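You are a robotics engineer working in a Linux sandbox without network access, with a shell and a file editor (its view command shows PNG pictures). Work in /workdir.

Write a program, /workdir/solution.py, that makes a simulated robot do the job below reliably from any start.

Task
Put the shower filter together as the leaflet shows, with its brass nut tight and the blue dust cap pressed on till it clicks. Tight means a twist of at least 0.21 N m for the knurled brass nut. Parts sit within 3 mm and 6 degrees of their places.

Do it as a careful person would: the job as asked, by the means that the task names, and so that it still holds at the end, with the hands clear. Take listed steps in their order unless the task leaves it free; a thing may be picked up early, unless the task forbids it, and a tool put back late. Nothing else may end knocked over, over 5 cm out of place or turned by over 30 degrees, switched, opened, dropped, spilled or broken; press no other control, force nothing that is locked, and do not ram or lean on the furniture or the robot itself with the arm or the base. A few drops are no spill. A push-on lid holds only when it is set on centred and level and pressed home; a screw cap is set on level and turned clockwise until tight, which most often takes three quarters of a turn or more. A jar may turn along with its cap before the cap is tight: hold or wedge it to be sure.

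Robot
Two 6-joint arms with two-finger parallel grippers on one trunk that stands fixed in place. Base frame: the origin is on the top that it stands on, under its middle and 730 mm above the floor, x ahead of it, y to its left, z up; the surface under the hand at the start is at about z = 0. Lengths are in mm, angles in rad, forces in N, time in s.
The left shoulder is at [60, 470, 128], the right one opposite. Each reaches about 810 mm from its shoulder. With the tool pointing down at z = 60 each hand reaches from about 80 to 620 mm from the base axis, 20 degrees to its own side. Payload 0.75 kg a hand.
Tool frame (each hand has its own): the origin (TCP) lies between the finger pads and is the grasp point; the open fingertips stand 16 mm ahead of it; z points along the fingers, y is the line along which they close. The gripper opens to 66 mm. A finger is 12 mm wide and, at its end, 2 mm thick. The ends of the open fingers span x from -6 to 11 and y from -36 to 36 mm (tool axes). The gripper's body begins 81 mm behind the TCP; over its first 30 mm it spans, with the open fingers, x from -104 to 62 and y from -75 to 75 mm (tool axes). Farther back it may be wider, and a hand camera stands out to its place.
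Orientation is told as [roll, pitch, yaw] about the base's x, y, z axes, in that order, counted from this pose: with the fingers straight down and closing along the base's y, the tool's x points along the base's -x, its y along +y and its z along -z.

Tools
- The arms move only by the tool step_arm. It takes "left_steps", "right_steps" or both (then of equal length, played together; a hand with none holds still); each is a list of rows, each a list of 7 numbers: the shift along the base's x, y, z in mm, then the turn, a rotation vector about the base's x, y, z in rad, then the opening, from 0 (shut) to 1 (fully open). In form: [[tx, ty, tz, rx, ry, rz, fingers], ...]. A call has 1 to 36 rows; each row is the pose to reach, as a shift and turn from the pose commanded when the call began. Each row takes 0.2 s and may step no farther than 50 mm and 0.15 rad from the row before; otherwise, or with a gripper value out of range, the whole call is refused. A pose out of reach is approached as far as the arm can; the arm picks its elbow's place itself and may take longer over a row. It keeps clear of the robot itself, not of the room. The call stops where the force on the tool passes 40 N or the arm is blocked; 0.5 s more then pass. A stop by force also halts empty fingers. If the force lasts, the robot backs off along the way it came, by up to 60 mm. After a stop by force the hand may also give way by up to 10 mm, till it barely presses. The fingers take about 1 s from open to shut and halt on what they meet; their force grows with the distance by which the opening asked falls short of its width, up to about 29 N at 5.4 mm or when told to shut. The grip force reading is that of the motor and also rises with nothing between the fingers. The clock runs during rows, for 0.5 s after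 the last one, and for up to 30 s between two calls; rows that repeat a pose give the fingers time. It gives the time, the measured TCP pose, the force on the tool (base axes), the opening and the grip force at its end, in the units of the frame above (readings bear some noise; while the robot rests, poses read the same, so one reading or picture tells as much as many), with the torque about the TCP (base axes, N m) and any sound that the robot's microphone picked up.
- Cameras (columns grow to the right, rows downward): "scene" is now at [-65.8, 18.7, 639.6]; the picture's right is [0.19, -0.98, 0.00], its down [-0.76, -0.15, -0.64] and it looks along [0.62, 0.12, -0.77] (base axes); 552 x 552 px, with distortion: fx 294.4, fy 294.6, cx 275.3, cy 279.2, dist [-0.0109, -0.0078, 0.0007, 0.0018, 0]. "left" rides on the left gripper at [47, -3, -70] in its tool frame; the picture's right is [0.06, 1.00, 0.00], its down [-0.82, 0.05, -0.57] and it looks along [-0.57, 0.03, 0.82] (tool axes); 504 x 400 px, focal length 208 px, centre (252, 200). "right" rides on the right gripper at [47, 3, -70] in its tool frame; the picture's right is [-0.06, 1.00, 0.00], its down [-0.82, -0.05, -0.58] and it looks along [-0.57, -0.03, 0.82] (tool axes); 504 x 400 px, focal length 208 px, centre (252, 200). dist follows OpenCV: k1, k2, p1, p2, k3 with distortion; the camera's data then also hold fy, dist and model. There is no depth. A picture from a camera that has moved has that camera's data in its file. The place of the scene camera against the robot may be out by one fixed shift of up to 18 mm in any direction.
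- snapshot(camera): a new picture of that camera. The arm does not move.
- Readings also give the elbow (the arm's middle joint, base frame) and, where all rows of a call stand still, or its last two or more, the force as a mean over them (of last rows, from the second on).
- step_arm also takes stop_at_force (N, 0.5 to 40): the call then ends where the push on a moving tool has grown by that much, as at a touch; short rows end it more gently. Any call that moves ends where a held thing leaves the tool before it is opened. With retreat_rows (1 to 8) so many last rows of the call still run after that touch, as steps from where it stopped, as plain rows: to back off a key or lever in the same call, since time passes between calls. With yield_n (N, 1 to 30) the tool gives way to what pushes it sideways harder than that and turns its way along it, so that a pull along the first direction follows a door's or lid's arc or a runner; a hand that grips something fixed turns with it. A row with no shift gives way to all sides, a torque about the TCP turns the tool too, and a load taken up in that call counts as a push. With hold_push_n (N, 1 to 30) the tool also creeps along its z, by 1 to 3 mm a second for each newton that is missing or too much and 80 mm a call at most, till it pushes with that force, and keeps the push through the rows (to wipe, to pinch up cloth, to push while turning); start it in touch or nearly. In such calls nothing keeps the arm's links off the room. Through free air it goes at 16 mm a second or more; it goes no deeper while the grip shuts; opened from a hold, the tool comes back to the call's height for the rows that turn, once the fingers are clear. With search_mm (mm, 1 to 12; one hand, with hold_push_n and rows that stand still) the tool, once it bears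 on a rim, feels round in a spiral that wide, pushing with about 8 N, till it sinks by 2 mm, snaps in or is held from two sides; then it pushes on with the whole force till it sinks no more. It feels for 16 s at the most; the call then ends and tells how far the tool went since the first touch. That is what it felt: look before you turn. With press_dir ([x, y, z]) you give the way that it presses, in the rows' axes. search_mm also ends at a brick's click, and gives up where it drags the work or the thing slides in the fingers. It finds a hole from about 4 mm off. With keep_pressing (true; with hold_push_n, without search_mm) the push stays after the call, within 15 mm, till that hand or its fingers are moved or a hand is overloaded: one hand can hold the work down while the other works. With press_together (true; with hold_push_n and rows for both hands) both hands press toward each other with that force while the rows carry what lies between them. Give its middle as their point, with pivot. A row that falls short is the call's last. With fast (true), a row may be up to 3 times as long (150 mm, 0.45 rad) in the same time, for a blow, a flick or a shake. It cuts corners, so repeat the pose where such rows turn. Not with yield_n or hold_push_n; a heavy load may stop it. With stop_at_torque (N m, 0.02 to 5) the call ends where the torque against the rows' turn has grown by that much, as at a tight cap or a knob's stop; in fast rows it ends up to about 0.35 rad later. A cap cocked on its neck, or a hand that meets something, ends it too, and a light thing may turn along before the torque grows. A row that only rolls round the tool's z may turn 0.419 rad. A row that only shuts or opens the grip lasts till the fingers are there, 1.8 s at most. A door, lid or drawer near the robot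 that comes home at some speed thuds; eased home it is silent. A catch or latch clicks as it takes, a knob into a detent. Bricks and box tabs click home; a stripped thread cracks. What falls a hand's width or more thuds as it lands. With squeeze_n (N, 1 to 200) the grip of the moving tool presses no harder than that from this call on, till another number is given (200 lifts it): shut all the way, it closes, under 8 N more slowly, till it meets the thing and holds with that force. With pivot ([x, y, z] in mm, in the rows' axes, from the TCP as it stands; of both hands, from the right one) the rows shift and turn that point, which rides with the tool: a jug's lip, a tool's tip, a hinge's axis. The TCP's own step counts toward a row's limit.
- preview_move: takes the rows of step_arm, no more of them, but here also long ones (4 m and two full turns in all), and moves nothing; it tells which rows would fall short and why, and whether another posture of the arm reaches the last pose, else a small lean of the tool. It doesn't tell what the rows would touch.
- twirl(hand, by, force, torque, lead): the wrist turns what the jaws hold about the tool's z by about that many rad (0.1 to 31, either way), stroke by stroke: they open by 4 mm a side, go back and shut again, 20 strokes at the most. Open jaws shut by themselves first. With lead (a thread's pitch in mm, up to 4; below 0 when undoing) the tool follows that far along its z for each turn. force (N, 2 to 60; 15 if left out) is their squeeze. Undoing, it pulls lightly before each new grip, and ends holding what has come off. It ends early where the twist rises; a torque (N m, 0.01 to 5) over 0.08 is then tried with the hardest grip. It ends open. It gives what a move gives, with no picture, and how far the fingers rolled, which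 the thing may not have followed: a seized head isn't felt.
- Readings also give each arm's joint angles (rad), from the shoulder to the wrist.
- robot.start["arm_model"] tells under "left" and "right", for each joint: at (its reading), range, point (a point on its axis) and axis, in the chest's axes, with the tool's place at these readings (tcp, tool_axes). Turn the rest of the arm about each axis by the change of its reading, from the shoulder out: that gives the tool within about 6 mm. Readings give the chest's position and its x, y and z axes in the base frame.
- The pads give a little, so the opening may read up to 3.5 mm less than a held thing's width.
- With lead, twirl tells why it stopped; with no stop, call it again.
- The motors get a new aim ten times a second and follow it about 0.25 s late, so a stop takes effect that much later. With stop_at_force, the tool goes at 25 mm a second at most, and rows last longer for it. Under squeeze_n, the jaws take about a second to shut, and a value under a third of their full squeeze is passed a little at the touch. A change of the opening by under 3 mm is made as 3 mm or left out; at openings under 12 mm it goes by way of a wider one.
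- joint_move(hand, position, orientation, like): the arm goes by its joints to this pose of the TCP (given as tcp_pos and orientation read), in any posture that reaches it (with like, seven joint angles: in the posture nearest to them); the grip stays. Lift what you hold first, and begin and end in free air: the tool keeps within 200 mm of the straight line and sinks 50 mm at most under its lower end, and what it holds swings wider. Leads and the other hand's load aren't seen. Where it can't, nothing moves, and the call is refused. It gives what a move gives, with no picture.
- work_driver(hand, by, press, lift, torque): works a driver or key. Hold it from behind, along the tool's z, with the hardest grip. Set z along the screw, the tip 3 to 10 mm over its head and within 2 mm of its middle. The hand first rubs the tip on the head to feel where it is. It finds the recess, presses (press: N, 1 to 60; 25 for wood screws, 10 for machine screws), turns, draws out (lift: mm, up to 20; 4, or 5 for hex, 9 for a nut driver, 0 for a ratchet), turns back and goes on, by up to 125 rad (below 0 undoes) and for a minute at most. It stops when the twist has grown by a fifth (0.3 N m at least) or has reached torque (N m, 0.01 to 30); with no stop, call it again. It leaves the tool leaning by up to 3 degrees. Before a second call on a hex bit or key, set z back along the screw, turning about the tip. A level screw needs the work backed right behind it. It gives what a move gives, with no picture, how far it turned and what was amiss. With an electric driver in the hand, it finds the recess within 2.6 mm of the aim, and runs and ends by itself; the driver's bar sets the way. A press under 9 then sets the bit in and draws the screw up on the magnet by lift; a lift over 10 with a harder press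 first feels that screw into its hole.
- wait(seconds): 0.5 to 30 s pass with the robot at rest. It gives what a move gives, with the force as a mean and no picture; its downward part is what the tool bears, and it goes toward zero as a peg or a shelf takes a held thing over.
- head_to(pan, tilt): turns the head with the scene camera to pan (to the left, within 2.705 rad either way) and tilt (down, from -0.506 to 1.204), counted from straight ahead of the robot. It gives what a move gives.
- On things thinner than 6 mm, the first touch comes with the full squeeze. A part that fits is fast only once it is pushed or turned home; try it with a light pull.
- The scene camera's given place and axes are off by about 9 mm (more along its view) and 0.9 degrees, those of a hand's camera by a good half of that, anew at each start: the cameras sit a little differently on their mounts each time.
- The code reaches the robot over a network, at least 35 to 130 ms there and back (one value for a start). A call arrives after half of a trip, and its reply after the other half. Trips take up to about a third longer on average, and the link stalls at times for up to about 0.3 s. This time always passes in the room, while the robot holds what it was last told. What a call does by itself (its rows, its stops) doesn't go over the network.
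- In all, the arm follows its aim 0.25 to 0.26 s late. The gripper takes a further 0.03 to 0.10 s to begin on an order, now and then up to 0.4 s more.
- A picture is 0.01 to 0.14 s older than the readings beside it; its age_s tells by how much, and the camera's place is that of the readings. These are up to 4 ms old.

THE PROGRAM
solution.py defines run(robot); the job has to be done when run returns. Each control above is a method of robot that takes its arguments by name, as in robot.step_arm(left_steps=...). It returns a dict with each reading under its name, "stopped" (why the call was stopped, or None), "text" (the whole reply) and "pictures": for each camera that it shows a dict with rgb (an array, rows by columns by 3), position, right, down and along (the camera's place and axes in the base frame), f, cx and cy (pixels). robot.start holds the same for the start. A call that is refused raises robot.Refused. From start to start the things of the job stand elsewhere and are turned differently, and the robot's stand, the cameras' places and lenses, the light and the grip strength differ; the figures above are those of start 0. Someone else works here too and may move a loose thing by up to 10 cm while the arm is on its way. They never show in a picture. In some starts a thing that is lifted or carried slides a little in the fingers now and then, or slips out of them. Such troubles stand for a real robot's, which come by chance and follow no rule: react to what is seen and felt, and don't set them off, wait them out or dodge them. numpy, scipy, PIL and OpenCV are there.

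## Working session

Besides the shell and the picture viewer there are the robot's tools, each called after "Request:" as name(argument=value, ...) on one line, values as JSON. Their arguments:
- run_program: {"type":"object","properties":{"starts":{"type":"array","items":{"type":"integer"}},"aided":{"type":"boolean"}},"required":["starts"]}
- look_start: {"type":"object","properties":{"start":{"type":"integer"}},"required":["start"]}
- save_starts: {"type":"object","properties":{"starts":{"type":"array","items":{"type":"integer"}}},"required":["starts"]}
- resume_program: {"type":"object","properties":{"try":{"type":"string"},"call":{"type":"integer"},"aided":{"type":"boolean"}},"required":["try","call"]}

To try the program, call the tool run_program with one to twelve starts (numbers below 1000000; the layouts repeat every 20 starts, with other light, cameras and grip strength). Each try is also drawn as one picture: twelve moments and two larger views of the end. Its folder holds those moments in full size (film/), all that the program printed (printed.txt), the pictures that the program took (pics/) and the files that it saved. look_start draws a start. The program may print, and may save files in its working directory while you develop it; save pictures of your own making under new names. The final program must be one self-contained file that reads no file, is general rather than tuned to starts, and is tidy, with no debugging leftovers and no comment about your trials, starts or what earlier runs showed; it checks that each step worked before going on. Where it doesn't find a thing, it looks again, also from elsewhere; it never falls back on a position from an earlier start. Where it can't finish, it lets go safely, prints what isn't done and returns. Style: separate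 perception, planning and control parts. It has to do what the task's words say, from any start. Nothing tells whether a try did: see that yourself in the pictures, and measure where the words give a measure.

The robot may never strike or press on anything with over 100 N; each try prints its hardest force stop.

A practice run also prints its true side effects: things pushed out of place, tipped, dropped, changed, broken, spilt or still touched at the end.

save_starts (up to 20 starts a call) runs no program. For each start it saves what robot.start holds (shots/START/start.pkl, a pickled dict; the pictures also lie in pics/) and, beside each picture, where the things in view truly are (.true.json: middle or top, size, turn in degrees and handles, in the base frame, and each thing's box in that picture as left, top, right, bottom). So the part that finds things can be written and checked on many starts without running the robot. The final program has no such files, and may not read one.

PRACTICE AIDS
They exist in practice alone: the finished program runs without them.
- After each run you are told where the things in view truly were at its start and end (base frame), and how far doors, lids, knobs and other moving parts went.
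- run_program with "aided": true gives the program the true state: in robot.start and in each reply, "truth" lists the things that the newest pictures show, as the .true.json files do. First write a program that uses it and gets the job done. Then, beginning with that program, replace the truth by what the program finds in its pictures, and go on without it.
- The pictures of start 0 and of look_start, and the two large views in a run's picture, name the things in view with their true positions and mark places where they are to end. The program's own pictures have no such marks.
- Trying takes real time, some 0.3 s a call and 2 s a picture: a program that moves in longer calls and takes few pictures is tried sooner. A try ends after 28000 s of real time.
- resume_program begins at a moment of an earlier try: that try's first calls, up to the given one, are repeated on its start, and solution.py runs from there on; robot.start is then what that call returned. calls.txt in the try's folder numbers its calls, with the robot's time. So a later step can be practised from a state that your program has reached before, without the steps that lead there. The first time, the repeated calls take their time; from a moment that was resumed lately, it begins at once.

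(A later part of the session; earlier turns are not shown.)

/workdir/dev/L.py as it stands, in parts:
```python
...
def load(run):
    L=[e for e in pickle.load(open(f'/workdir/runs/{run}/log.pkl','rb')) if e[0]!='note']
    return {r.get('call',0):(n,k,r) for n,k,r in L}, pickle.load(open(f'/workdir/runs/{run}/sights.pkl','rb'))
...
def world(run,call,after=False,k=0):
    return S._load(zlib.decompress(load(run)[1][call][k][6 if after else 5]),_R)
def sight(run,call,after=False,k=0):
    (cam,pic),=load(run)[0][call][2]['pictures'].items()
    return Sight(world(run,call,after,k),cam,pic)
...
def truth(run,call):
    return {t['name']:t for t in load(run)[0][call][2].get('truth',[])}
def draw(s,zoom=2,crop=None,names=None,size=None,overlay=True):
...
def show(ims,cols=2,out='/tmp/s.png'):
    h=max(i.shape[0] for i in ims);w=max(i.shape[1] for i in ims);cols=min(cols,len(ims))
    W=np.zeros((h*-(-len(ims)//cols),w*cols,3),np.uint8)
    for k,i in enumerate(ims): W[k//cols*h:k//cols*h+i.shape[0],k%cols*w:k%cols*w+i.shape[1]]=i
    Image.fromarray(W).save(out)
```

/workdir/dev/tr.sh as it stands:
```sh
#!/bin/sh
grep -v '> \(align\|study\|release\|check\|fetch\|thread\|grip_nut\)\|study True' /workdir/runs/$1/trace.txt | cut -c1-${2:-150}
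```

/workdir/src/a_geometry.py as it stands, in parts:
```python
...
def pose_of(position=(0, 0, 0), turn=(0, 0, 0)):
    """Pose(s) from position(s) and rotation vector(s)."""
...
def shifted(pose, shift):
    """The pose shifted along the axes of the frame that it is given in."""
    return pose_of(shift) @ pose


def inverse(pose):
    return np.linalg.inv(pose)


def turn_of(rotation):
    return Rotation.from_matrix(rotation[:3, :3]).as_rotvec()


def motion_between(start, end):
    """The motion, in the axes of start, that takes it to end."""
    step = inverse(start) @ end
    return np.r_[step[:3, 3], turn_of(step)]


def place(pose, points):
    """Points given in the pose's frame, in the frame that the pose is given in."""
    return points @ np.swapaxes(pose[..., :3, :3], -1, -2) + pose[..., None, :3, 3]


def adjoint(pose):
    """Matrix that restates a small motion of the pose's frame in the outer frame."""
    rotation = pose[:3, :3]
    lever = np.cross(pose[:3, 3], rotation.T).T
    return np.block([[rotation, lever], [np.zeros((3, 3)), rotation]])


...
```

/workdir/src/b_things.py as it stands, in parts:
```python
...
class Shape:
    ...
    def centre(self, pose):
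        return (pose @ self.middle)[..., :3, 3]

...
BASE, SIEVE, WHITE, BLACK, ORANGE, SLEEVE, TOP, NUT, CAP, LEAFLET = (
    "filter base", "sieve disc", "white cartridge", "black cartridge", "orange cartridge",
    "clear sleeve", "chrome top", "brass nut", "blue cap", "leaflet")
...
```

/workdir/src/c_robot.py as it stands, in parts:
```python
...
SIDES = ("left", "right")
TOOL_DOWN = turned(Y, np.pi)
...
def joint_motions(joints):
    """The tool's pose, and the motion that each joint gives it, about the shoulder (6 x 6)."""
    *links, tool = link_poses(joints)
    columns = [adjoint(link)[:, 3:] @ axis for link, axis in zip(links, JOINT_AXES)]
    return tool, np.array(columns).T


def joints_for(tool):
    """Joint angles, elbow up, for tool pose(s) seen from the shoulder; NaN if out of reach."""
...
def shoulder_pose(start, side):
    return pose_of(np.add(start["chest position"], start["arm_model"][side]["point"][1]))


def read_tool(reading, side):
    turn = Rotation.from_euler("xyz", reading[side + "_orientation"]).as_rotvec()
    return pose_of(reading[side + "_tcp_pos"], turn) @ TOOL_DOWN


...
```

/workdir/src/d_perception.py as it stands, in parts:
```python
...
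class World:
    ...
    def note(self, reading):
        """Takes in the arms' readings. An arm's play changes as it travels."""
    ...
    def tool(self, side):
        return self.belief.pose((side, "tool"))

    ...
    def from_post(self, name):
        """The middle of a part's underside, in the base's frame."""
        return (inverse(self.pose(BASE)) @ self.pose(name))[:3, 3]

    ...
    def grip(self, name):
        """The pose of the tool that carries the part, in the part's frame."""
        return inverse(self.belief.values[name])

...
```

View /tmp/s.png

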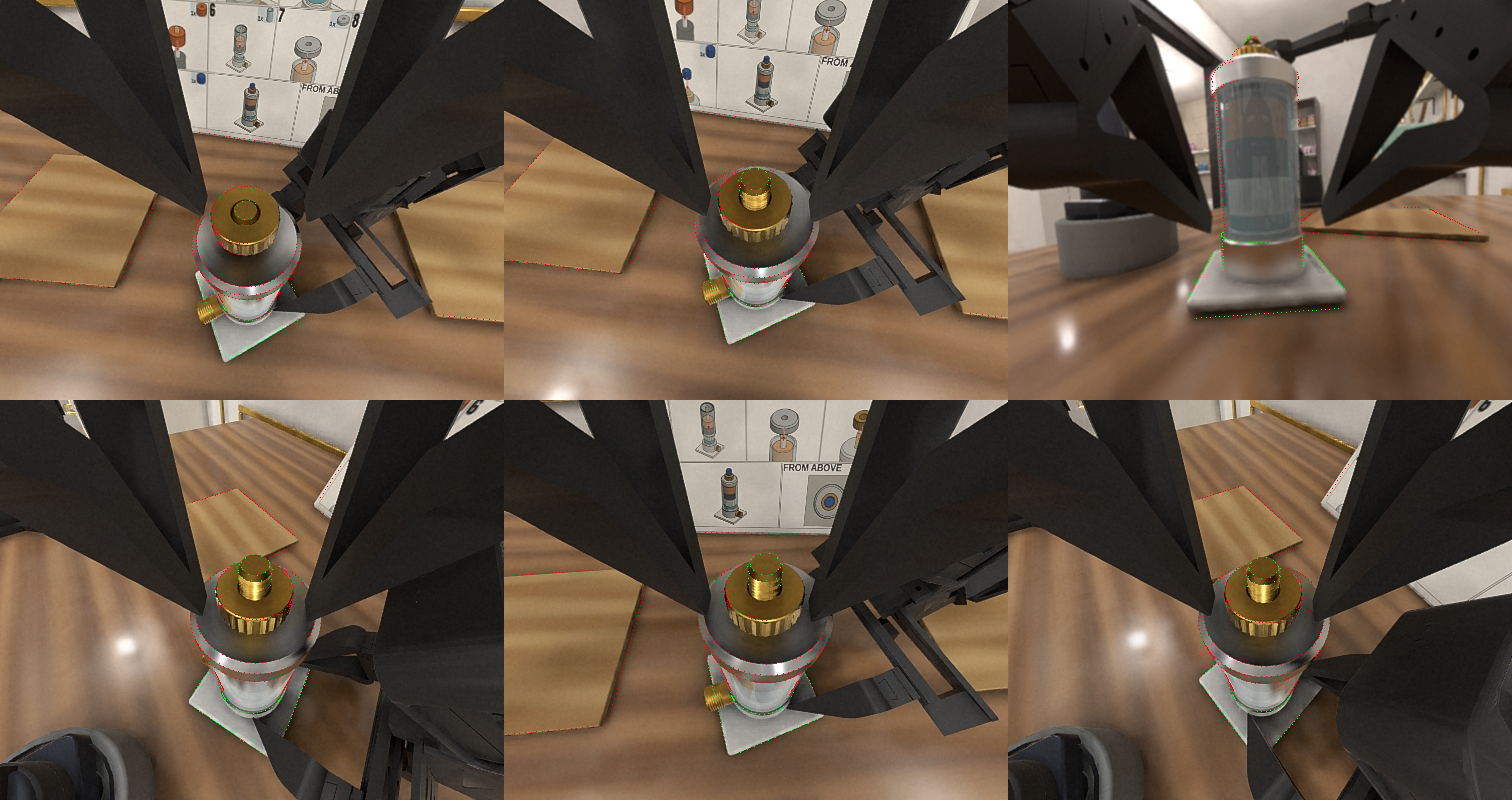

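```bash
cd /workdir/dev; python3 -c "
from L import *
np.set_printoptions(precision=1)
def tr(r,s,k0,k1):
  C,Sg=load(r);k=max(j for j in Sg if j<k0);w=world(r,k,1)
  off=np.array(truth(r,k)['knurled brass nut']['centre'])-w.centre(NUT)
  for k in range(k0,k1):
    n,kw,rep=C[k]
    if n!='step_arm':continue
    w.note(rep);t=truth(r,k).get('knurled brass nut')
    if t: print(k,place(inverse(w.tool(s)),t['centre']-off)[0],'believed',place(inverse(w.tool(s)),w.centre(NUT))[0],t['yaw'],truth(r,k).get('filter base',{}).get('yaw'),rep[s+'_joint angles'][-1],rep[s+'_finger_gap'],rep[s+'_torque'][2],w.tool(s)[:3,:3].T@rep[s+'_force'])
  print()
tr('022_start3','left',611,620);tr('022_start3','left',683,689);tr('022_start3','left',710,715);tr('022_start2','left',488,497)
"; cd ..; dev/tr.sh 022_start0 250| grep grip_nut | tail -4; python3 -c "
import pickle;s=pickle.load(open('/workdir/runs/022_start3/states.pkl','rb'));print({k:v[0] for k,v in s.items()})"
```

```text
611 [ 0.4  0.1 13.6] believed [ 0.4  0.1 13.6] 41.0 118.0 2.309 28.9 0.02 [-1.3  1.2 -0.6]
612 [ 0.4 -0.2 13.5] believed [ 0.4 -0.2 13.5] 27.0 118.0 2.054 28.9 0.08 [0.1 0.6 0.3]
613 [-0.2 -0.5 13.5] believed [-0.2 -0.5 13.5] 14.0 118.0 1.798 28.9 -0.02 [ 0.3 -0.1 -1.9]
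614 [-2.7 -0.9 12.9] believed [-1.7 -0.7 12.9] 11.0 118.0 1.562 28.1 0.18 [-0.5 -9.7 -7.6]
615 [-4.5  0.1 12.5] believed [-3.5  0.  12.5] 7.0 117.0 1.311 28.1 0.19 [ -2.2 -10.3  -9. ]
616 [-8.1 -0.6 12.3] believed [-5.6  0.7 13.3] 6.0 117.0 1.056 26.1 0.11 [-1.8 -4.1 -5.4]
617 [-11.2  -0.4  13.3] believed [-2.3 -1.2 13.4] -2.0 109.0 0.808 25.0 0.18 [-3.2 -0.2 -2.4]
618 [-13.3  -0.5  12.1] believed [-1.3 -4.2 13.3] -9.0 106.0 0.55 21.4 0.12 [-8.7 -3.6 -8.3]
619 [-16.7  -0.1  13.4] believed [-2.9 -6.  14.8] -9.0 106.0 0.29 15.2 0.0 [-6.1 -0.7 -9.6]

683 [ 0.3  1.2 13.5] believed [ 0.7  0.3 13.5] -11.0 105.0 1.81 28.1 0.02 [-1.9  6.1  1.7]
684 [-1.3  0.2 13.7] believed [-1.3  0.2 13.7] -14.0 104.0 1.576 28.5 0.22 [ 1.  -6.8 -2.7]
685 [-4.2  0.7 13.8] believed [-4.2  0.7 13.8] -14.0 104.0 1.33 27.7 0.13 [-0.7 -5.1 -2.5]
686 [-8.3 -0.  13.1] believed [-6.8  1.6 14.1] -14.0 104.0 1.077 25.7 -0.13 [5.  8.9 0. ]
687 [-10.6  -0.2  14.1] believed [-7.7  2.7 15.1] -14.0 104.0 0.836 22.6 -0.03 [6.1 7.3 1.4]
688 [-14.5  -0.7  13.9] believed [-6.9  3.1 16. ] -15.0 104.0 0.609 17.9 0.07 [-6.2 -1.7 -6.1]

710 [ 0.5  0.3 14.7] believed [ 0.5  0.3 14.7] -15.0 103.0 2.3 28.1 0.0 [ 1.3 -1.6  0.6]
711 [-0.4 -0.2 14.7] believed [-0.4 -0.2 14.7] -18.0 103.0 2.077 28.9 0.29 [ 4.8 -7.8 -0.2]
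712 [-4.4 -0.9 14.8] believed [-4.4 -0.9 14.8] -18.0 103.0 1.826 27.7 0.1 [  6.2 -14.8  -5.8]
713 [-9.  -1.2 14.7] believed [-9.  -1.2 14.7] -18.0 102.0 1.571 25.0 -0.03 [ 1.9 -9.6 -4.9]
714 [-12.   -0.3  15.2] believed [-12.    0.7  15.2] -19.0 102.0 1.335 21.8 0.03 [ 0.9 -2.3  0.9]

488 [ 1.2  1.1 14.9] believed [ 1.   0.1 14.9] -71.0 116.0 2.356 28.9 -0.03 [-4.9  4.6  1.4]
489 [ 1.2  0.1 15.2] believed [ 1.2  0.1 15.2] -87.0 116.0 2.058 28.9 0.06 [ 2.2 -2.   0.4]
490 [ 1.3  0.1 15.1] believed [ 1.3  0.1 15.1] -101.0 116.0 1.815 28.9 0.05 [ 2.1 -7.3 -1.9]
491 [ 1.4  0.5 14.9] believed [ 1.4  0.5 14.9] -114.0 116.0 1.578 28.9 0.01 [-1.   0.3 -1.1]
492 [ 1.5  0.5 14.8] believed [ 1.5  0.5 14.8] -128.0 116.0 1.335 28.9 0.04 [-1.6 -9.8 -5.5]
493 [ 1.5  0.3 14.6] believed [ 1.5  0.3 14.6] -141.0 116.0 1.094 28.9 0.05 [ -5.7 -10.7  -7.9]
494 [ 1.9  0.4 14.5] believed [ 1.9  0.4 14.5] -153.0 116.0 0.853 28.6 0.05 [-7.8 -7.7 -5.6]
495 [ 2.4  0.5 14.3] believed [ 2.4  0.5 14.3] -160.0 116.0 0.611 28.1 0.13 [-9.  -5.6 -5.3]
496 [ 2.4 -0.7 14.4] believed [ 2.9  0.2 14.3] -171.0 115.0 0.384 28.1 0.38 [-6.2 -3.2 -1.8]

[361]    grip_nut 3.1 28.2 21.8 0.02
[370]    grip_nut 1.7 28.7 22.2 0.08 0.11 0.12 0.07 0.05 0.10 0.00 0.03 0.05 0.09 0.10 0.07 0.07 0.04 0.08 0.08 0.05 0.03 0.07
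[396]    grip_nut 0.8 29.1 22.1 0.07 0.09 0.05 0.10 0.10 0.04 0.05 0.07 0.06 0.07 0.07 0.05 0.05 0.04 0.10 0.02 0.08 0.08 0.11
[421]    grip_nut 0.0 29.1 21.8 0.08 0.05 0.11 0.04 0.07 0.08 0.05 0.10 0.10 0.24 0.39
{'mount_sieve_22': 22, 'thread_sieve_left_32': 32, 'mount_white_56': 56, 'thread_white_left_66': 66, 'mount_black_89': 89, 'thread_black_left_100': 100, 'mount_orange_121': 121, 'thread_orange_left_132': 132, 'mount_sleeve_156': 156, 'thread_sleeve_right_168': 168, 'mount_sleeve_218': 218, 'thread_sleeve_right_218': 218, 'mount_top_282': 282, 'thread_top_right_293': 293, 'mount_nut_324': 324, 'thread_nut_right_337': 337, 'tighten__363': 363, 'tighten__591': 591, 'tighten__624': 624, 'tighten__651': 651, 'tighten__666': 666, 'tighten__692': 692, 'tighten__718': 718}
```

```bash
cd /workdir/dev; cat > stiff2.py <<'EOF'
from L import *
np.set_printoptions(precision=3)
for r in sys.argv[1:]:
  C,Sg=load(r);st=C[0][2]
  for s in SIDES:
    sh=shoulder_pose(st,s);aim=shifted(TOOL_DOWN,np.add(st[s+'_tcp_pos'],4*Z));E=[];T=[];Q=[];F=[]
    for k in sorted(C)[1:]:
        n,kw,rep=C[k]
        if n!='step_arm' or s+'_steps' not in kw: continue
        if rep['stopped'] or 'hold_push_n' in kw: break
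        row=np.array(kw[s+'_steps'][-1]);aim=pose_of(aim[:3,3]+row[:3],turn_of(pose_of(turn=row[3:6])@aim))
        q=joints_for(inverse(sh)@read_tool(rep,s));qa=joints_for(inverse(sh)@aim)
        tool,M=joint_motions(q);J=adjoint(pose_of(-tool[:3,3]))@M
        f=np.r_[np.array(rep.get(s+'_mean force',rep[s+'_force']))/1e3,rep[s+'_torque']]
        E.append(qa-q);T.append(-J.T@f);Q.append(q)
    E,T,Q=map(np.array,(E,T,Q));ok=(abs(np.diff(Q,axis=0)).max(1)<.15)
    dE,dT=np.diff(E,axis=0)[ok],np.diff(T,axis=0)[ok]
    K=(dE*dT).sum(0)/(dE*dE).sum(0)
    print(r,s,len(dE),'K',K.round(1),'corr',np.array([np.corrcoef(dE[:,i],dT[:,i])[0,1] for i in range(6)]).round(2),'resid mrad',((E-T/K).std(0)*1e3).round(1),((E-T/K).mean(0)*1e3).round(1))
EOF
python3 stiff2.py 022_start0 022_start1 022_start2 022_start3
```

```text
022_start0 left 148 K [  6.6 -45.9 118.    9.    7.2   4.8] corr [ 0.03 -0.17  0.31  0.17  0.05  0.4 ] resid mrad [ 38.5  21.7  15.7  13.8 112.8   8.3] [  0.5 -15.1  -7.3  -1.8 -23.9  -1.3]
022_start0 right 55 K [ 63.8  18.3  58.2   0.7 184.7   2.3] corr [0.19 0.05 0.08 0.02 0.56 0.2 ] resid mrad [  8.2  49.9  28.8 202.4   9.7  20. ] [  4.4  17.1  -6.3  25.4 -12.   10.7]
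022_start1 left 90 K [ -6.7 194.  112.6  22.7 106.6   0.1] corr [-0.03  0.38  0.16  0.33  0.25  0.01] resid mrad [ 48.3   8.6  19.4   6.4  13.6 378.1] [-1.5 -5.1 -1.6  6.8 -6.1 37.4]
022_start1 right 145 K [ 68.9 -20.9  18.2  12.5  99.7   1.6] corr [ 0.19 -0.04  0.04  0.22  0.28  0.14] resid mrad [  6.5  66.8 126.8  11.9  14.3  20.9] [  3.7 -36.5 -14.5 -10.1 -11.2  11.7]
022_start2 left 171 K [ 32.8 156.  145.    3.6 116.2   5. ] corr [0.12 0.44 0.25 0.07 0.39 0.43] resid mrad [ 8.8 10.6 14.1 33.2  8.9  8.4] [ -0.2 -15.3   2.1   3.2 -12.   -3.2]
022_start2 right 65 K [-45.8  51.8   1.4  -1.8 165.    4.5] corr [-0.1   0.16  0.   -0.03  0.61  0.34] resid mrad [   9.6   17.7 1203.4  107.     9.3   11.6] [  5.1   0.8 167.9   1.6  -4.9   7.6]
022_start3 left 205 K [ 59.  -63.6 233.8  13.8 124.9   1.5] corr [ 0.18 -0.12  0.28  0.19  0.3   0.08] resid mrad [ 5.9 18.7  9.3 11.5  9.6 27.8] [  0.1 -14.2  -3.4   2.9  -7.   -6.3]
022_start3 right 119 K [ 31.5 -32.2 107.6  -0.3 103.5   1.9] corr [ 0.1  -0.08  0.17 -0.    0.34  0.16] resid mrad [  9.9  29.1  17.6 570.3  10.1  17.2] [  2.2 -23.3  -6.1  16.6 -11.7   0.6]
```

```bash
cd /workdir/dev; cat >> L.py <<'EOF'
def steps(r,k0,k1,name=None):
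    C,Sg=load(r);w=None
    for k in range(k0,k1):
        n,kw,rep=C[k]
        if n=='step_arm':
            s='left' if 'left_steps' in kw else 'right'
            if w: w.note(rep)
            print(k,s[0],len(kw[s+'_steps']),w.from_post(name).round(1) if w and name else rep[s+'_tcp_pos'],(np.delete(rep[s+'_joint angles'],2)*1e3).astype(int),np.rint(rep[s+'_force']).astype(int),rep['stopped'] or '')
        elif k in Sg:
            a=world(r,k);w=world(r,k,1)
            print(k,'look',kw['camera'][0],*([a.from_post(name).round(1),w.from_post(name).round(1),name in (Sg[k][0][4] or ()) if not isinstance(Sg[k][0][4],(bool,np.bool_)) else Sg[k][0][4]] if name else []),'B' if isinstance(Sg[k][0][4],set) and BASE in Sg[k][0][4] else '-')
EOF
python3 -c "
from L import *
steps('022_start1',438,468,NUT);print();steps('022_start1',47,55,SIEVE);print();steps('022_start2',53,59,SIEVE);steps('022_start2',76,82,SIEVE)"
```

```text
438 r 27 [336.4, 13.7, 205.6] [1020  667  653   87 1651 -147] [ 6 12  5] 
439 l 23 [276.3, 119.8, 191.2] [1020 -194 2053  -16  618  -89] [ 0  0 -2] 
440 look r [  0.7  -0.1 183.2] [  0.3  -0.1 183. ] True B
441 look l [  0.3  -0.1 183. ] [ -0.1   1.2 183. ] False B
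442 r 6 [ -0.3  -1.4 167. ] [1018  641  754   77 1578 -145] [ 0  0 -3] 
443 r 4 [  0.1   0.8 171.2] [1018  641  742   86 1583 -150] [ 7 11  4] 
444 r 4 [ -0.5   0.6 170.6] [1018  641  744   86 1585 -150] [-4 -6 -5] 
445 r 4 [ -1.1   0.7 171. ] [1018  641  742   87 1588 -157] [-1  0 -2] 
446 r 4 [  0.5  -0.1 169.8] [1018  641  747   87 1580 -157] [5 9 3] 
447 look r [  0.5  -0.1 169.8] [  0.6  -1.4 169.7] True B
448 look l [  0.6  -1.4 169.7] [  0.6  -1.4 169.7] False -
449 r 4 [  0.6  -0.8 168.3] [1018  641  752   91 1574 -161] [ 0 -2 -4] 
450 r 4 [ -0.7   1.  168.6] [1018  639  752   99 1578 -166] [-6 -8 -6] 
451 r 4 [  0.9   0.8 169.5] [1018  641  749   96 1574 -166] [ 7 13  4] 
452 r 4 [ -0.3   0.5 168.1] [1018  639  754   96 1574 -166] [5 8 1] 
453 r 4 [ -0.4  -0.1 163.8] [1018  639  768   94 1566 -166] [-2 -2 -4] 
454 r 4 [ -0.7  -0.7 164.9] [1018  639  766   94 1571 -171] [4 6 2] 
455 r 4 [ -1.4  -0.9 167. ] [1016  637  759   98 1576 -166] [-3 -6 -7] 
456 look r [ -1.4  -0.9 167. ] [ -1.   -1.2 167.1] True B
457 look l [ -1.   -1.2 167.1] [ -0.9  -1.2 167.1] False B
458 r 4 [ -0.1  -0.2 169.2] [1014  637  754  101 1576 -173] [-4 -4 -6] 
459 r 4 [  0.4  -1.1 169.2] [1014  637  754   99 1574 -169] [ 9 13  4] 
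460 r 4 [  0.1  -0.5 172.3] [1014  637  745  101 1583 -173] [4 8 3] 
461 r 4 [ -0.3  -0.2 171.8] [1014  637  747  105 1583 -178] [ 2  3 -1] 
462 r 4 [  0.1  -0.3 166.9] [1014  646  745  101 1585 -169] [10 16  5] 
463 r 4 [  0.7  -1.  164.6] [1014  646  754   99 1574 -162] [12 18  5] 
464 r 4 [  0.3  -0.6 174. ] [1014  644  726  101 1597 -175] [4 6 2] 
465 r 10 [  1.   -2.1 163.6] [1022  630  785   70 1548 -143] [-4 -6 -3] 
466 look r [  1.   -2.1 163.6] [  1.   -2.  163.8] True B
467 look l [  1.   -2.  163.8] [  1.1  -2.  163.8] False B

47 l 4 [341.8, 15.1, 184.0] [1045  504 1006  -80 1438   56] [-3  5 -2] 
48 l 4 [342.0, 14.9, 184.1] [1044  504 1006  -77 1436   47] [-1 -1  0] 
49 l 4 [341.4, 15.1, 185.6] [1044  504 1002  -72 1443   40] [-7 11 -6] 
50 l 4 [341.9, 14.2, 185.7] [1044  504 1000  -72 1440   40] [-1  3 -1] 
51 l 4 [341.6, 14.7, 184.2] [1042  504 1004  -68 1438   40] [-6  8 -5] 
52 l 9 [342.1, 14.8, 180.7] [1049  480 1065  -91 1375   68] [ 5 -8 13] 
53 look l [  0.9  -1.7 166.7] [ -0.5  -4.7 166.2] True B
54 look r [ -0.5  -4.7 166.2] [  0.4  -2.4 166.1] False B

53 l 4 [323.4, 74.0, 188.8] [ 969  456 1058   37 1677   51] [-6  7 -6] 
54 look l [  0.1   0.5 168.8] [ -1.1  -4.1 169.1] True B
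55 look r [ -1.1  -4.1 169.1] [  0.1  -0.2 169.3] True B
56 l 8 [  0.3  -0.  166.5] [ 969  429 1108   35 1623   45] [ 6 -8 15] 
57 look l [  0.3  -0.  166.5] [ -1.   -4.3 166.3] True B
58 look r [ -1.   -4.3 166.3] [  0.1  -0.3 166. ] True B
76 l 4 [323.1, 74.4, 188.9] [ 969  443 1079   38 1655   38] [-2  2 -2] 
77 look l [ -0.1   0.1 169.1] [ -1.1  -4.2 169.2] True B
78 look r [ -1.1  -4.2 169.2] [ -0.   -0.2 168.9] True B
79 l 8 [  0.3  -0.7 165.9] [ 974  426 1117   24 1614   44] [-2  2  6] 
80 look l [  0.3  -0.7 165.9] [ -0.7  -4.8 165.7] True B
81 look r [ -0.7  -4.8 165.7] [  0.1  -1.  165.4] True B
```

```bash
cd /workdir/dev; python3 -c "
from L import *
r='022_start2'
for k in (38,41,42,54,55,57,58):
  if k in load(r)[1]:
    a=world(r,k);b=world(r,k,1);print(k,a.grip(SIEVE)[:3,3],b.grip(SIEVE)[:3,3],motion_between(a.belief.values[SIEVE],b.belief.values[SIEVE])*[1,1,1,57,57,57])
ss=[sight(r,k,1) for k in (54,55,57,58)]
show([draw(s,z,(s.world.centre(SIEVE)-8*Z,h)) for s,z,h in zip(ss,(3,6,3,6),(80,40,80,40))],4)"
```

```text
38 [ 1.85  0.44 18.06] [ 2.2  -0.14 17.46] [ 0.02  0.62  0.56  0.12 -1.21 -0.  ]
41 [ 2.2  -0.14 17.46] [ 2.15 -0.13 17.4 ] [-0.04 -0.01  0.07  0.03  0.3   0.  ]
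42 [ 2.15 -0.13 17.4 ] [ 2.09 -0.03 17.41] [-0.04  0.06  0.    0.49  0.34  0.  ]
54 [ 1.92 -0.12 17.76] [ 1.95 -0.12 17.67] [-0.02 -0.01  0.09 -0.04 -0.05  0.  ]
55 [ 1.95 -0.12 17.67] [ 2.05 -0.09 17.53] [-0.03  0.01  0.14  0.14 -0.23  0.  ]
57 [ 2.05 -0.09 17.53] [ 1.9  -0.15 17.67] [ 0.   -0.07 -0.12 -0.42  0.49 -0.  ]
58 [ 1.9  -0.15 17.67] [ 1.83 -0.1  17.8 ] [ 0.07  0.06 -0.14  0.35 -0.01  0.  ]
```

View /tmp/s.png

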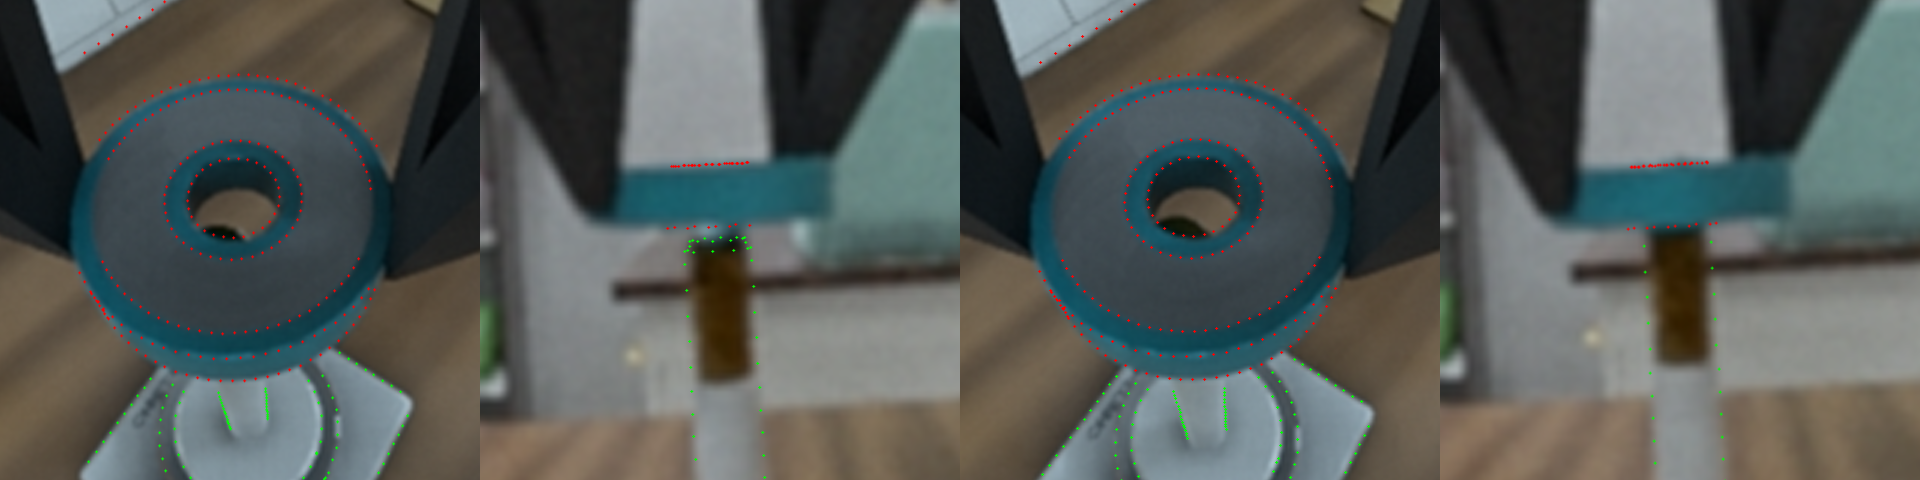

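```bash
cd /workdir; ls; wc -l src/*.py dev/*.py; cat src/a_*.py src/b_*.py
```

```text
build.sh
dev
pics
runs
shots
solution.py
src
start0
    92 src/a_geometry.py
   185 src/b_things.py
   114 src/c_robot.py
   658 src/d_perception.py
   384 src/e_planning.py
   170 src/f_control.py
   362 src/g_job.py
    12 src/h_main.py
    50 dev/L.py
   168 dev/ba0.py
    46 dev/coldata.py
    11 dev/crop.py
    87 dev/ctl0.py
    52 dev/ctl1.py
    61 dev/devrun.py
     7 dev/ed.py
    39 dev/exp2.py
    33 dev/exp3.py
    31 dev/exp4.py
    50 dev/finger.py
    29 dev/fitcap.py
    18 dev/hand_geo.py
    24 dev/kin0.py
    13 dev/mv.py
    23 dev/mv2.py
    44 dev/off1.py
    32 dev/off2.py
    30 dev/off3.py
     6 dev/overlay.py
    37 dev/reach.py
    13 dev/reach2.py
    39 dev/rec.py
    16 dev/replay.py
    16 dev/resume.py
    13 dev/rp.py
    18 dev/sheet.py
     5 dev/showims.py
    22 dev/stiff.py
    19 dev/stiff2.py
    22 dev/x1.py
     4 dev/xc.py
  3055 total
"""Puts the shower filter together: stacks its parts on the post, tightens the nut, presses the cap on.

Lengths are in mm and angles in rad. A pose is a 4 x 4 matrix; a motion is a shift and a
rotation vector, six numbers. The file has these parts: geometry, models of the things and
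of the robot, perception, planning, control, and the job itself.
"""
import itertools
from dataclasses import dataclass
from functools import partial

import cv2
import numpy as np
from scipy.sparse.csgraph import dijkstra
from scipy.spatial.transform import Rotation

RANDOM = np.random.default_rng(0)
X, Y, Z = np.eye(3)


class Trouble(Exception):
    """A step did not work out."""


class Blocked(Trouble):
    """An arm has no way to its goal."""


# ----------------------------------------------------------------------------------------
# Geometry
# ----------------------------------------------------------------------------------------

def pose_of(position=(0, 0, 0), turn=(0, 0, 0)):
    """Pose(s) from position(s) and rotation vector(s)."""
    position, turn = np.broadcast_arrays(np.asarray(position, float), np.asarray(turn, float))
    pose = np.zeros(turn.shape[:-1] + (4, 4))
    rotation = Rotation.from_rotvec(turn.reshape(-1, 3).copy()).as_matrix()
    pose[..., :3, :3] = rotation.reshape(turn.shape + (3,))
    pose[..., :3, 3] = position
    pose[..., 3, 3] = 1
    return pose


def turned(axis, angle):
    return pose_of(turn=np.multiply.outer(angle, axis))


def moved(motion):
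    return pose_of(motion[..., :3], motion[..., 3:])


def shifted(pose, shift):
    """The pose shifted along the axes of the frame that it is given in."""
    return pose_of(shift) @ pose


def inverse(pose):
    return np.linalg.inv(pose)


def turn_of(rotation):
    return Rotation.from_matrix(rotation[:3, :3]).as_rotvec()


def motion_between(start, end):
    """The motion, in the axes of start, that takes it to end."""
    step = inverse(start) @ end
    return np.r_[step[:3, 3], turn_of(step)]


def place(pose, points):
    """Points given in the pose's frame, in the frame that the pose is given in."""
    return points @ np.swapaxes(pose[..., :3, :3], -1, -2) + pose[..., None, :3, 3]


def adjoint(pose):
    """Matrix that restates a small motion of the pose's frame in the outer frame."""
    rotation = pose[:3, :3]
    lever = np.cross(pose[:3, 3], rotation.T).T
    return np.block([[rotation, lever], [np.zeros((3, 3)), rotation]])


def length(vectors):
    return np.linalg.norm(vectors, axis=-1)


def unit(vectors):
    return vectors / np.maximum(length(vectors), 1e-9)[..., None]


def heading(angle):
    """Level unit vector(s) at that angle from x."""
    return np.stack([np.cos(angle), np.sin(angle), np.zeros_like(angle, float)], -1)


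# ----------------------------------------------------------------------------------------
# Models of the things
# ----------------------------------------------------------------------------------------

@dataclass(frozen=True)
class Solid:
    """A cylinder about z between two heights; with half_width, a box of that footprint."""
    radius: float
    low: float
    high: float
    half_width: float = 0.0

    def distance(self, points):
        """Distance of points from the surface, negative inside."""
        if self.half_width:
            beyond = [abs(points[..., 0]) - self.radius, abs(points[..., 1]) - self.half_width]
        else:
            beyond = [length(points[..., :2]) - self.radius]
        beyond.append(np.maximum(self.low - points[..., 2], points[..., 2] - self.high))
        beyond = np.stack(beyond, -1)
        return length(np.maximum(beyond, 0)) + np.minimum(beyond.max(-1), 0)

    def hides(self, points, eye, margin):
        """Which points lie behind or inside the solid, grown by margin, for that eye."""
        rays = eye - points
        slabs = [(2, self.low - margin, self.high + margin)]
        enter, leave = np.zeros(len(points)), np.ones(len(points))
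        radius = self.radius + margin
        with np.errstate(all="ignore"):
            if self.half_width:
                width = self.half_width + margin
                slabs += [(0, -radius, radius), (1, -width, width)]
            else:
                square = (rays[:, :2] ** 2).sum(1)
                middle = -(points[:, :2] * rays[:, :2]).sum(1) / square
                half = np.sqrt(middle ** 2 - ((points[:, :2] ** 2).sum(1) - radius ** 2) / square)
                enter, leave = np.maximum(enter, middle - half), np.minimum(leave, middle + half)
            for axis, low, high in slabs:
                ends = (np.array([[low], [high]]) - points[:, axis]) / rays[:, axis]
                enter, leave = np.maximum(enter, ends.min(0)), np.minimum(leave, ends.max(0))
        return enter < leave

    def ring(self, count, scale, margin, heights):
        """Points round the solid: its outline times scale, plus margin."""
        way = heading(np.arange(count) * 2.39996)
        size = np.array([self.radius, self.half_width or self.radius, 0])
        if self.half_width:
            way /= abs(way).max(1, keepdims=True)
        return way * (size * np.reshape(scale, (-1, 1)) + margin) + np.outer(heights, Z)

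    def silhouette(self, eye):
        """The straight edges that part the solid from its background, as pairs of ends."""
        if not self.half_width:
            if length(eye[:2]) < 1.1 * self.radius:
                return []
            angles = np.arctan2(eye[1], eye[0]) + np.arccos(self.radius / length(eye[:2])) * np.array([-1, 1])
            return [(foot + self.low * Z, foot + self.high * Z) for foot in self.radius * heading(angles)]
        edges, size = [], np.array([self.radius, self.half_width, 0])
        for out in (X, -X, Y, -Y):
            middle = out * size + (self.low if out @ (eye - out * size) > 0 else self.high) * Z
            half = 0.9 * np.cross(Z, out) * size
            edges.append((middle - half, middle + half))
        return edges


class Shape:
    """Solids, circular edges (radius, height) and the colour by which a thing is known."""

    def __init__(self, colour, solids, rims=(), two_ended=False, bore=0.0, error=0.1):
        self.colour, self.solids, self.two_ended = colour, [Solid(*s) for s in solids], two_ended
        self.bore = bore
        self.error = error * np.array([1, 1, 1, 0.005, 0.005, 0.005])
        self.height = max(solid.high for solid in self.solids)
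        self.rims = [*rims, *((r, self.height - z) for r, z in rims if two_ended)]
        body = self.solids[0]
        self.radius, self.round = body.radius, not body.half_width
        self.middle = pose_of((body.low + body.high) / 2 * Z)
        share = (np.arange(48) + 0.5) / 48
        heights = body.low + (body.high - body.low) * (0.1 + 0.8 * (share * 17 % 1))
        margin = 2 + 0.3 * min(body.radius, 40) + 0.3 * min(body.high - body.low, 25)
        self.inner = body.ring(48, 0.45 + 0.47 * np.sqrt(share), 0, heights)
        self.outer = body.ring(48, 1, margin, heights)

    def centre(self, pose):
        return (pose @ self.middle)[..., :3, 3]

    def fills(self, gap):
        """Whether shut fingers that read this gap have the shape between them."""
        return -4.5 < gap - 2 * self.radius < 2.5

    def ends(self, pose):
        """The pose and, if both ends are alike, the same turned end for end."""
        return [pose] + [pose @ pose_of(self.height * Z, np.pi * X)] * self.two_ended

    def pivot(self, pose):
        """A frame at the centre with the outer frame's axes, as the shape at that pose sees it."""
        return inverse(pose) @ pose_of(self.centre(pose))

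    def edges(self, eye, pixel):
        """Points along the edges, about three pixels apart, and the edges' directions there."""
        lines = [edge for solid in self.solids for edge in solid.silhouette(eye)]
        samples = [sample_line(start, end, 3 * pixel) for start, end in lines]
        for radius, height in self.rims:
            count = int(np.clip(2 * radius / pixel, 10, 90))
            out = heading(np.arange(count) * 2 * np.pi / count)
            samples.append((radius * out + height * Z, np.cross(Z, out)))
        points, directions = map(np.concatenate, zip(*samples))
        seen = ~self.hides(points, eye, -0.3)
        return points[seen], directions[seen]

    def hides(self, points, eye, margin):
        return np.any([solid.hides(points, eye, margin) for solid in self.solids], axis=0)

    def distance(self, points):
        return np.min([solid.distance(points) for solid in self.solids], axis=0)


class Leaflet(Shape):
    """The leaning sheet. Only its lower half stands out, against the table."""

    def __init__(self):
        super().__init__("white", [(148.5, -2, 0, 210)], error=4.0)
        self.inner, self.outer = (cloud[cloud[:, 0] < 0] for cloud in (self.inner, self.outer))

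    def edges(self, eye, pixel):
        points, directions = super().edges(eye, pixel)
        return points[points[:, 0] < 0], directions[points[:, 0] < 0]


def sample_line(start, end, spacing):
    count = int(np.clip(length(end - start) / spacing, 1, 40))
    share = (np.arange(count)[:, None] + 0.5) / count
    return start + share * (end - start), np.tile(unit(end - start), (count, 1))


def cartridge(colour):
    return Shape(colour, [(21.55, 0, 24)], [(21.55, 0), (6.4, 0)], two_ended=True)


BASE, SIEVE, WHITE, BLACK, ORANGE, SLEEVE, TOP, NUT, CAP, LEAFLET = (
    "filter base", "sieve disc", "white cartridge", "black cartridge", "orange cartridge",
    "clear sleeve", "chrome top", "brass nut", "blue cap", "leaflet")
BOARDS = ("board", "other board")
BOARD_HEIGHT, PLATE_HEIGHT, POST_HEIGHT, LEAFLET_LEAN = 8.0, 8.0, 166.0, 0.47

SHAPES = {
    LEAFLET: Leaflet(),
    BASE: Shape("steel", [(44, 0, 8, 44), (29.05, 8, 34.6), (23.6, 34.6, 38), (6.15, 38, 141), (6, 141, 164.2),
                          (5, 164.2, 166)], [(29.05, 34.6), (23.6, 38), (6, 164.2), (5, 166)]),
    **{name: Shape("board", [(95, 0, BOARD_HEIGHT, 95)], error=1.0) for name in BOARDS},
    SIEVE: Shape("teal", [(22, 0, 10)], [(22, 0), (19, 0), (9.4, 0), (6.3, 0)], two_ended=True),
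    BLACK: cartridge("black"),
    ORANGE: cartridge("orange"),
    CAP: Shape("blue", [(10, 0, 13.1), (8.6, 13.1, 15.2)], [(10, 0), (10, 13.1), (8.6, 15.2), (6.2, 0)], bore=6.2),
    WHITE: cartridge("white"),
    TOP: Shape("chrome", [(29.1, 5, 15.7), (23.7, 0, 5), (26.2, 15.7, 19)],
               [(29.1, 5), (29.1, 15.7), (26.2, 19), (6, 19), (23.7, 0), (6, 0)]),
    SLEEVE: Shape("clear", [(27.9, 0, 94)], [(27.9, 0), (24.1, 0)], two_ended=True),
    NUT: Shape("brass", [(15, 0, 12)], [(15, 0), (5.75, 0)], two_ended=True),
}

# The parts in the leaflet's order, each with the height at which its underside comes to rest on the post.
SEATS = {SIEVE: 38.5, WHITE: 48.5, BLACK: 72.5, ORANGE: 96.5, SLEEVE: 34.6, TOP: 123.6, NUT: 152.3, CAP: 158.5}
NUT_TIGHT_HEIGHT = 142.4

# The sleeve passes the post freely; it has to find its way over the cartridges and the base's collar.
MOUTHS = {SLEEVE: (120.5, 38.5)}

# Colours, as means and spreads of (lightness, red over green, green over blue), all
# logarithmic and counted from the colour of the table.
COLOURS = {
    "table": [((0, 0, 0), (0.17, 0.04, 0.06)), ((-0.45, 0, 0), (0.3, 0.06, 0.08))],
    "board": [((0.15, -0.055, 0.085), (0.16, 0.025, 0.04))],
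    "white": [((0.58, -0.23, -0.24), (0.18, 0.05, 0.07))],
    "steel": [((0.35, -0.25, -0.26), (0.3, 0.05, 0.06))],
    "chrome": [((0.2, -0.24, -0.26), (0.5, 0.06, 0.07)), ((0.1, -0.15, -0.19), (0.4, 0.05, 0.06))],
    "clear": [((0.06, -0.24, -0.19), (0.15, 0.08, 0.09))],
    "teal": [((-0.05, -1.0, -0.38), (0.3, 0.4, 0.12)), ((0.1, -0.45, -0.3), (0.2, 0.12, 0.07))],
    "black": [((-0.9, -0.25, -0.3), (0.35, 0.09, 0.11)), ((-1.7, -0.25, -0.3), (0.4, 0.15, 0.15))],
    "orange": [((0.05, 0.27, 0.37), (0.28, 0.08, 0.13))],
    "brass": [((-0.1, 0, 0.6), (0.45, 0.09, 0.28))],
    "blue": [((-0.1, -0.66, -0.75), (0.4, 0.22, 0.17))],
}
```

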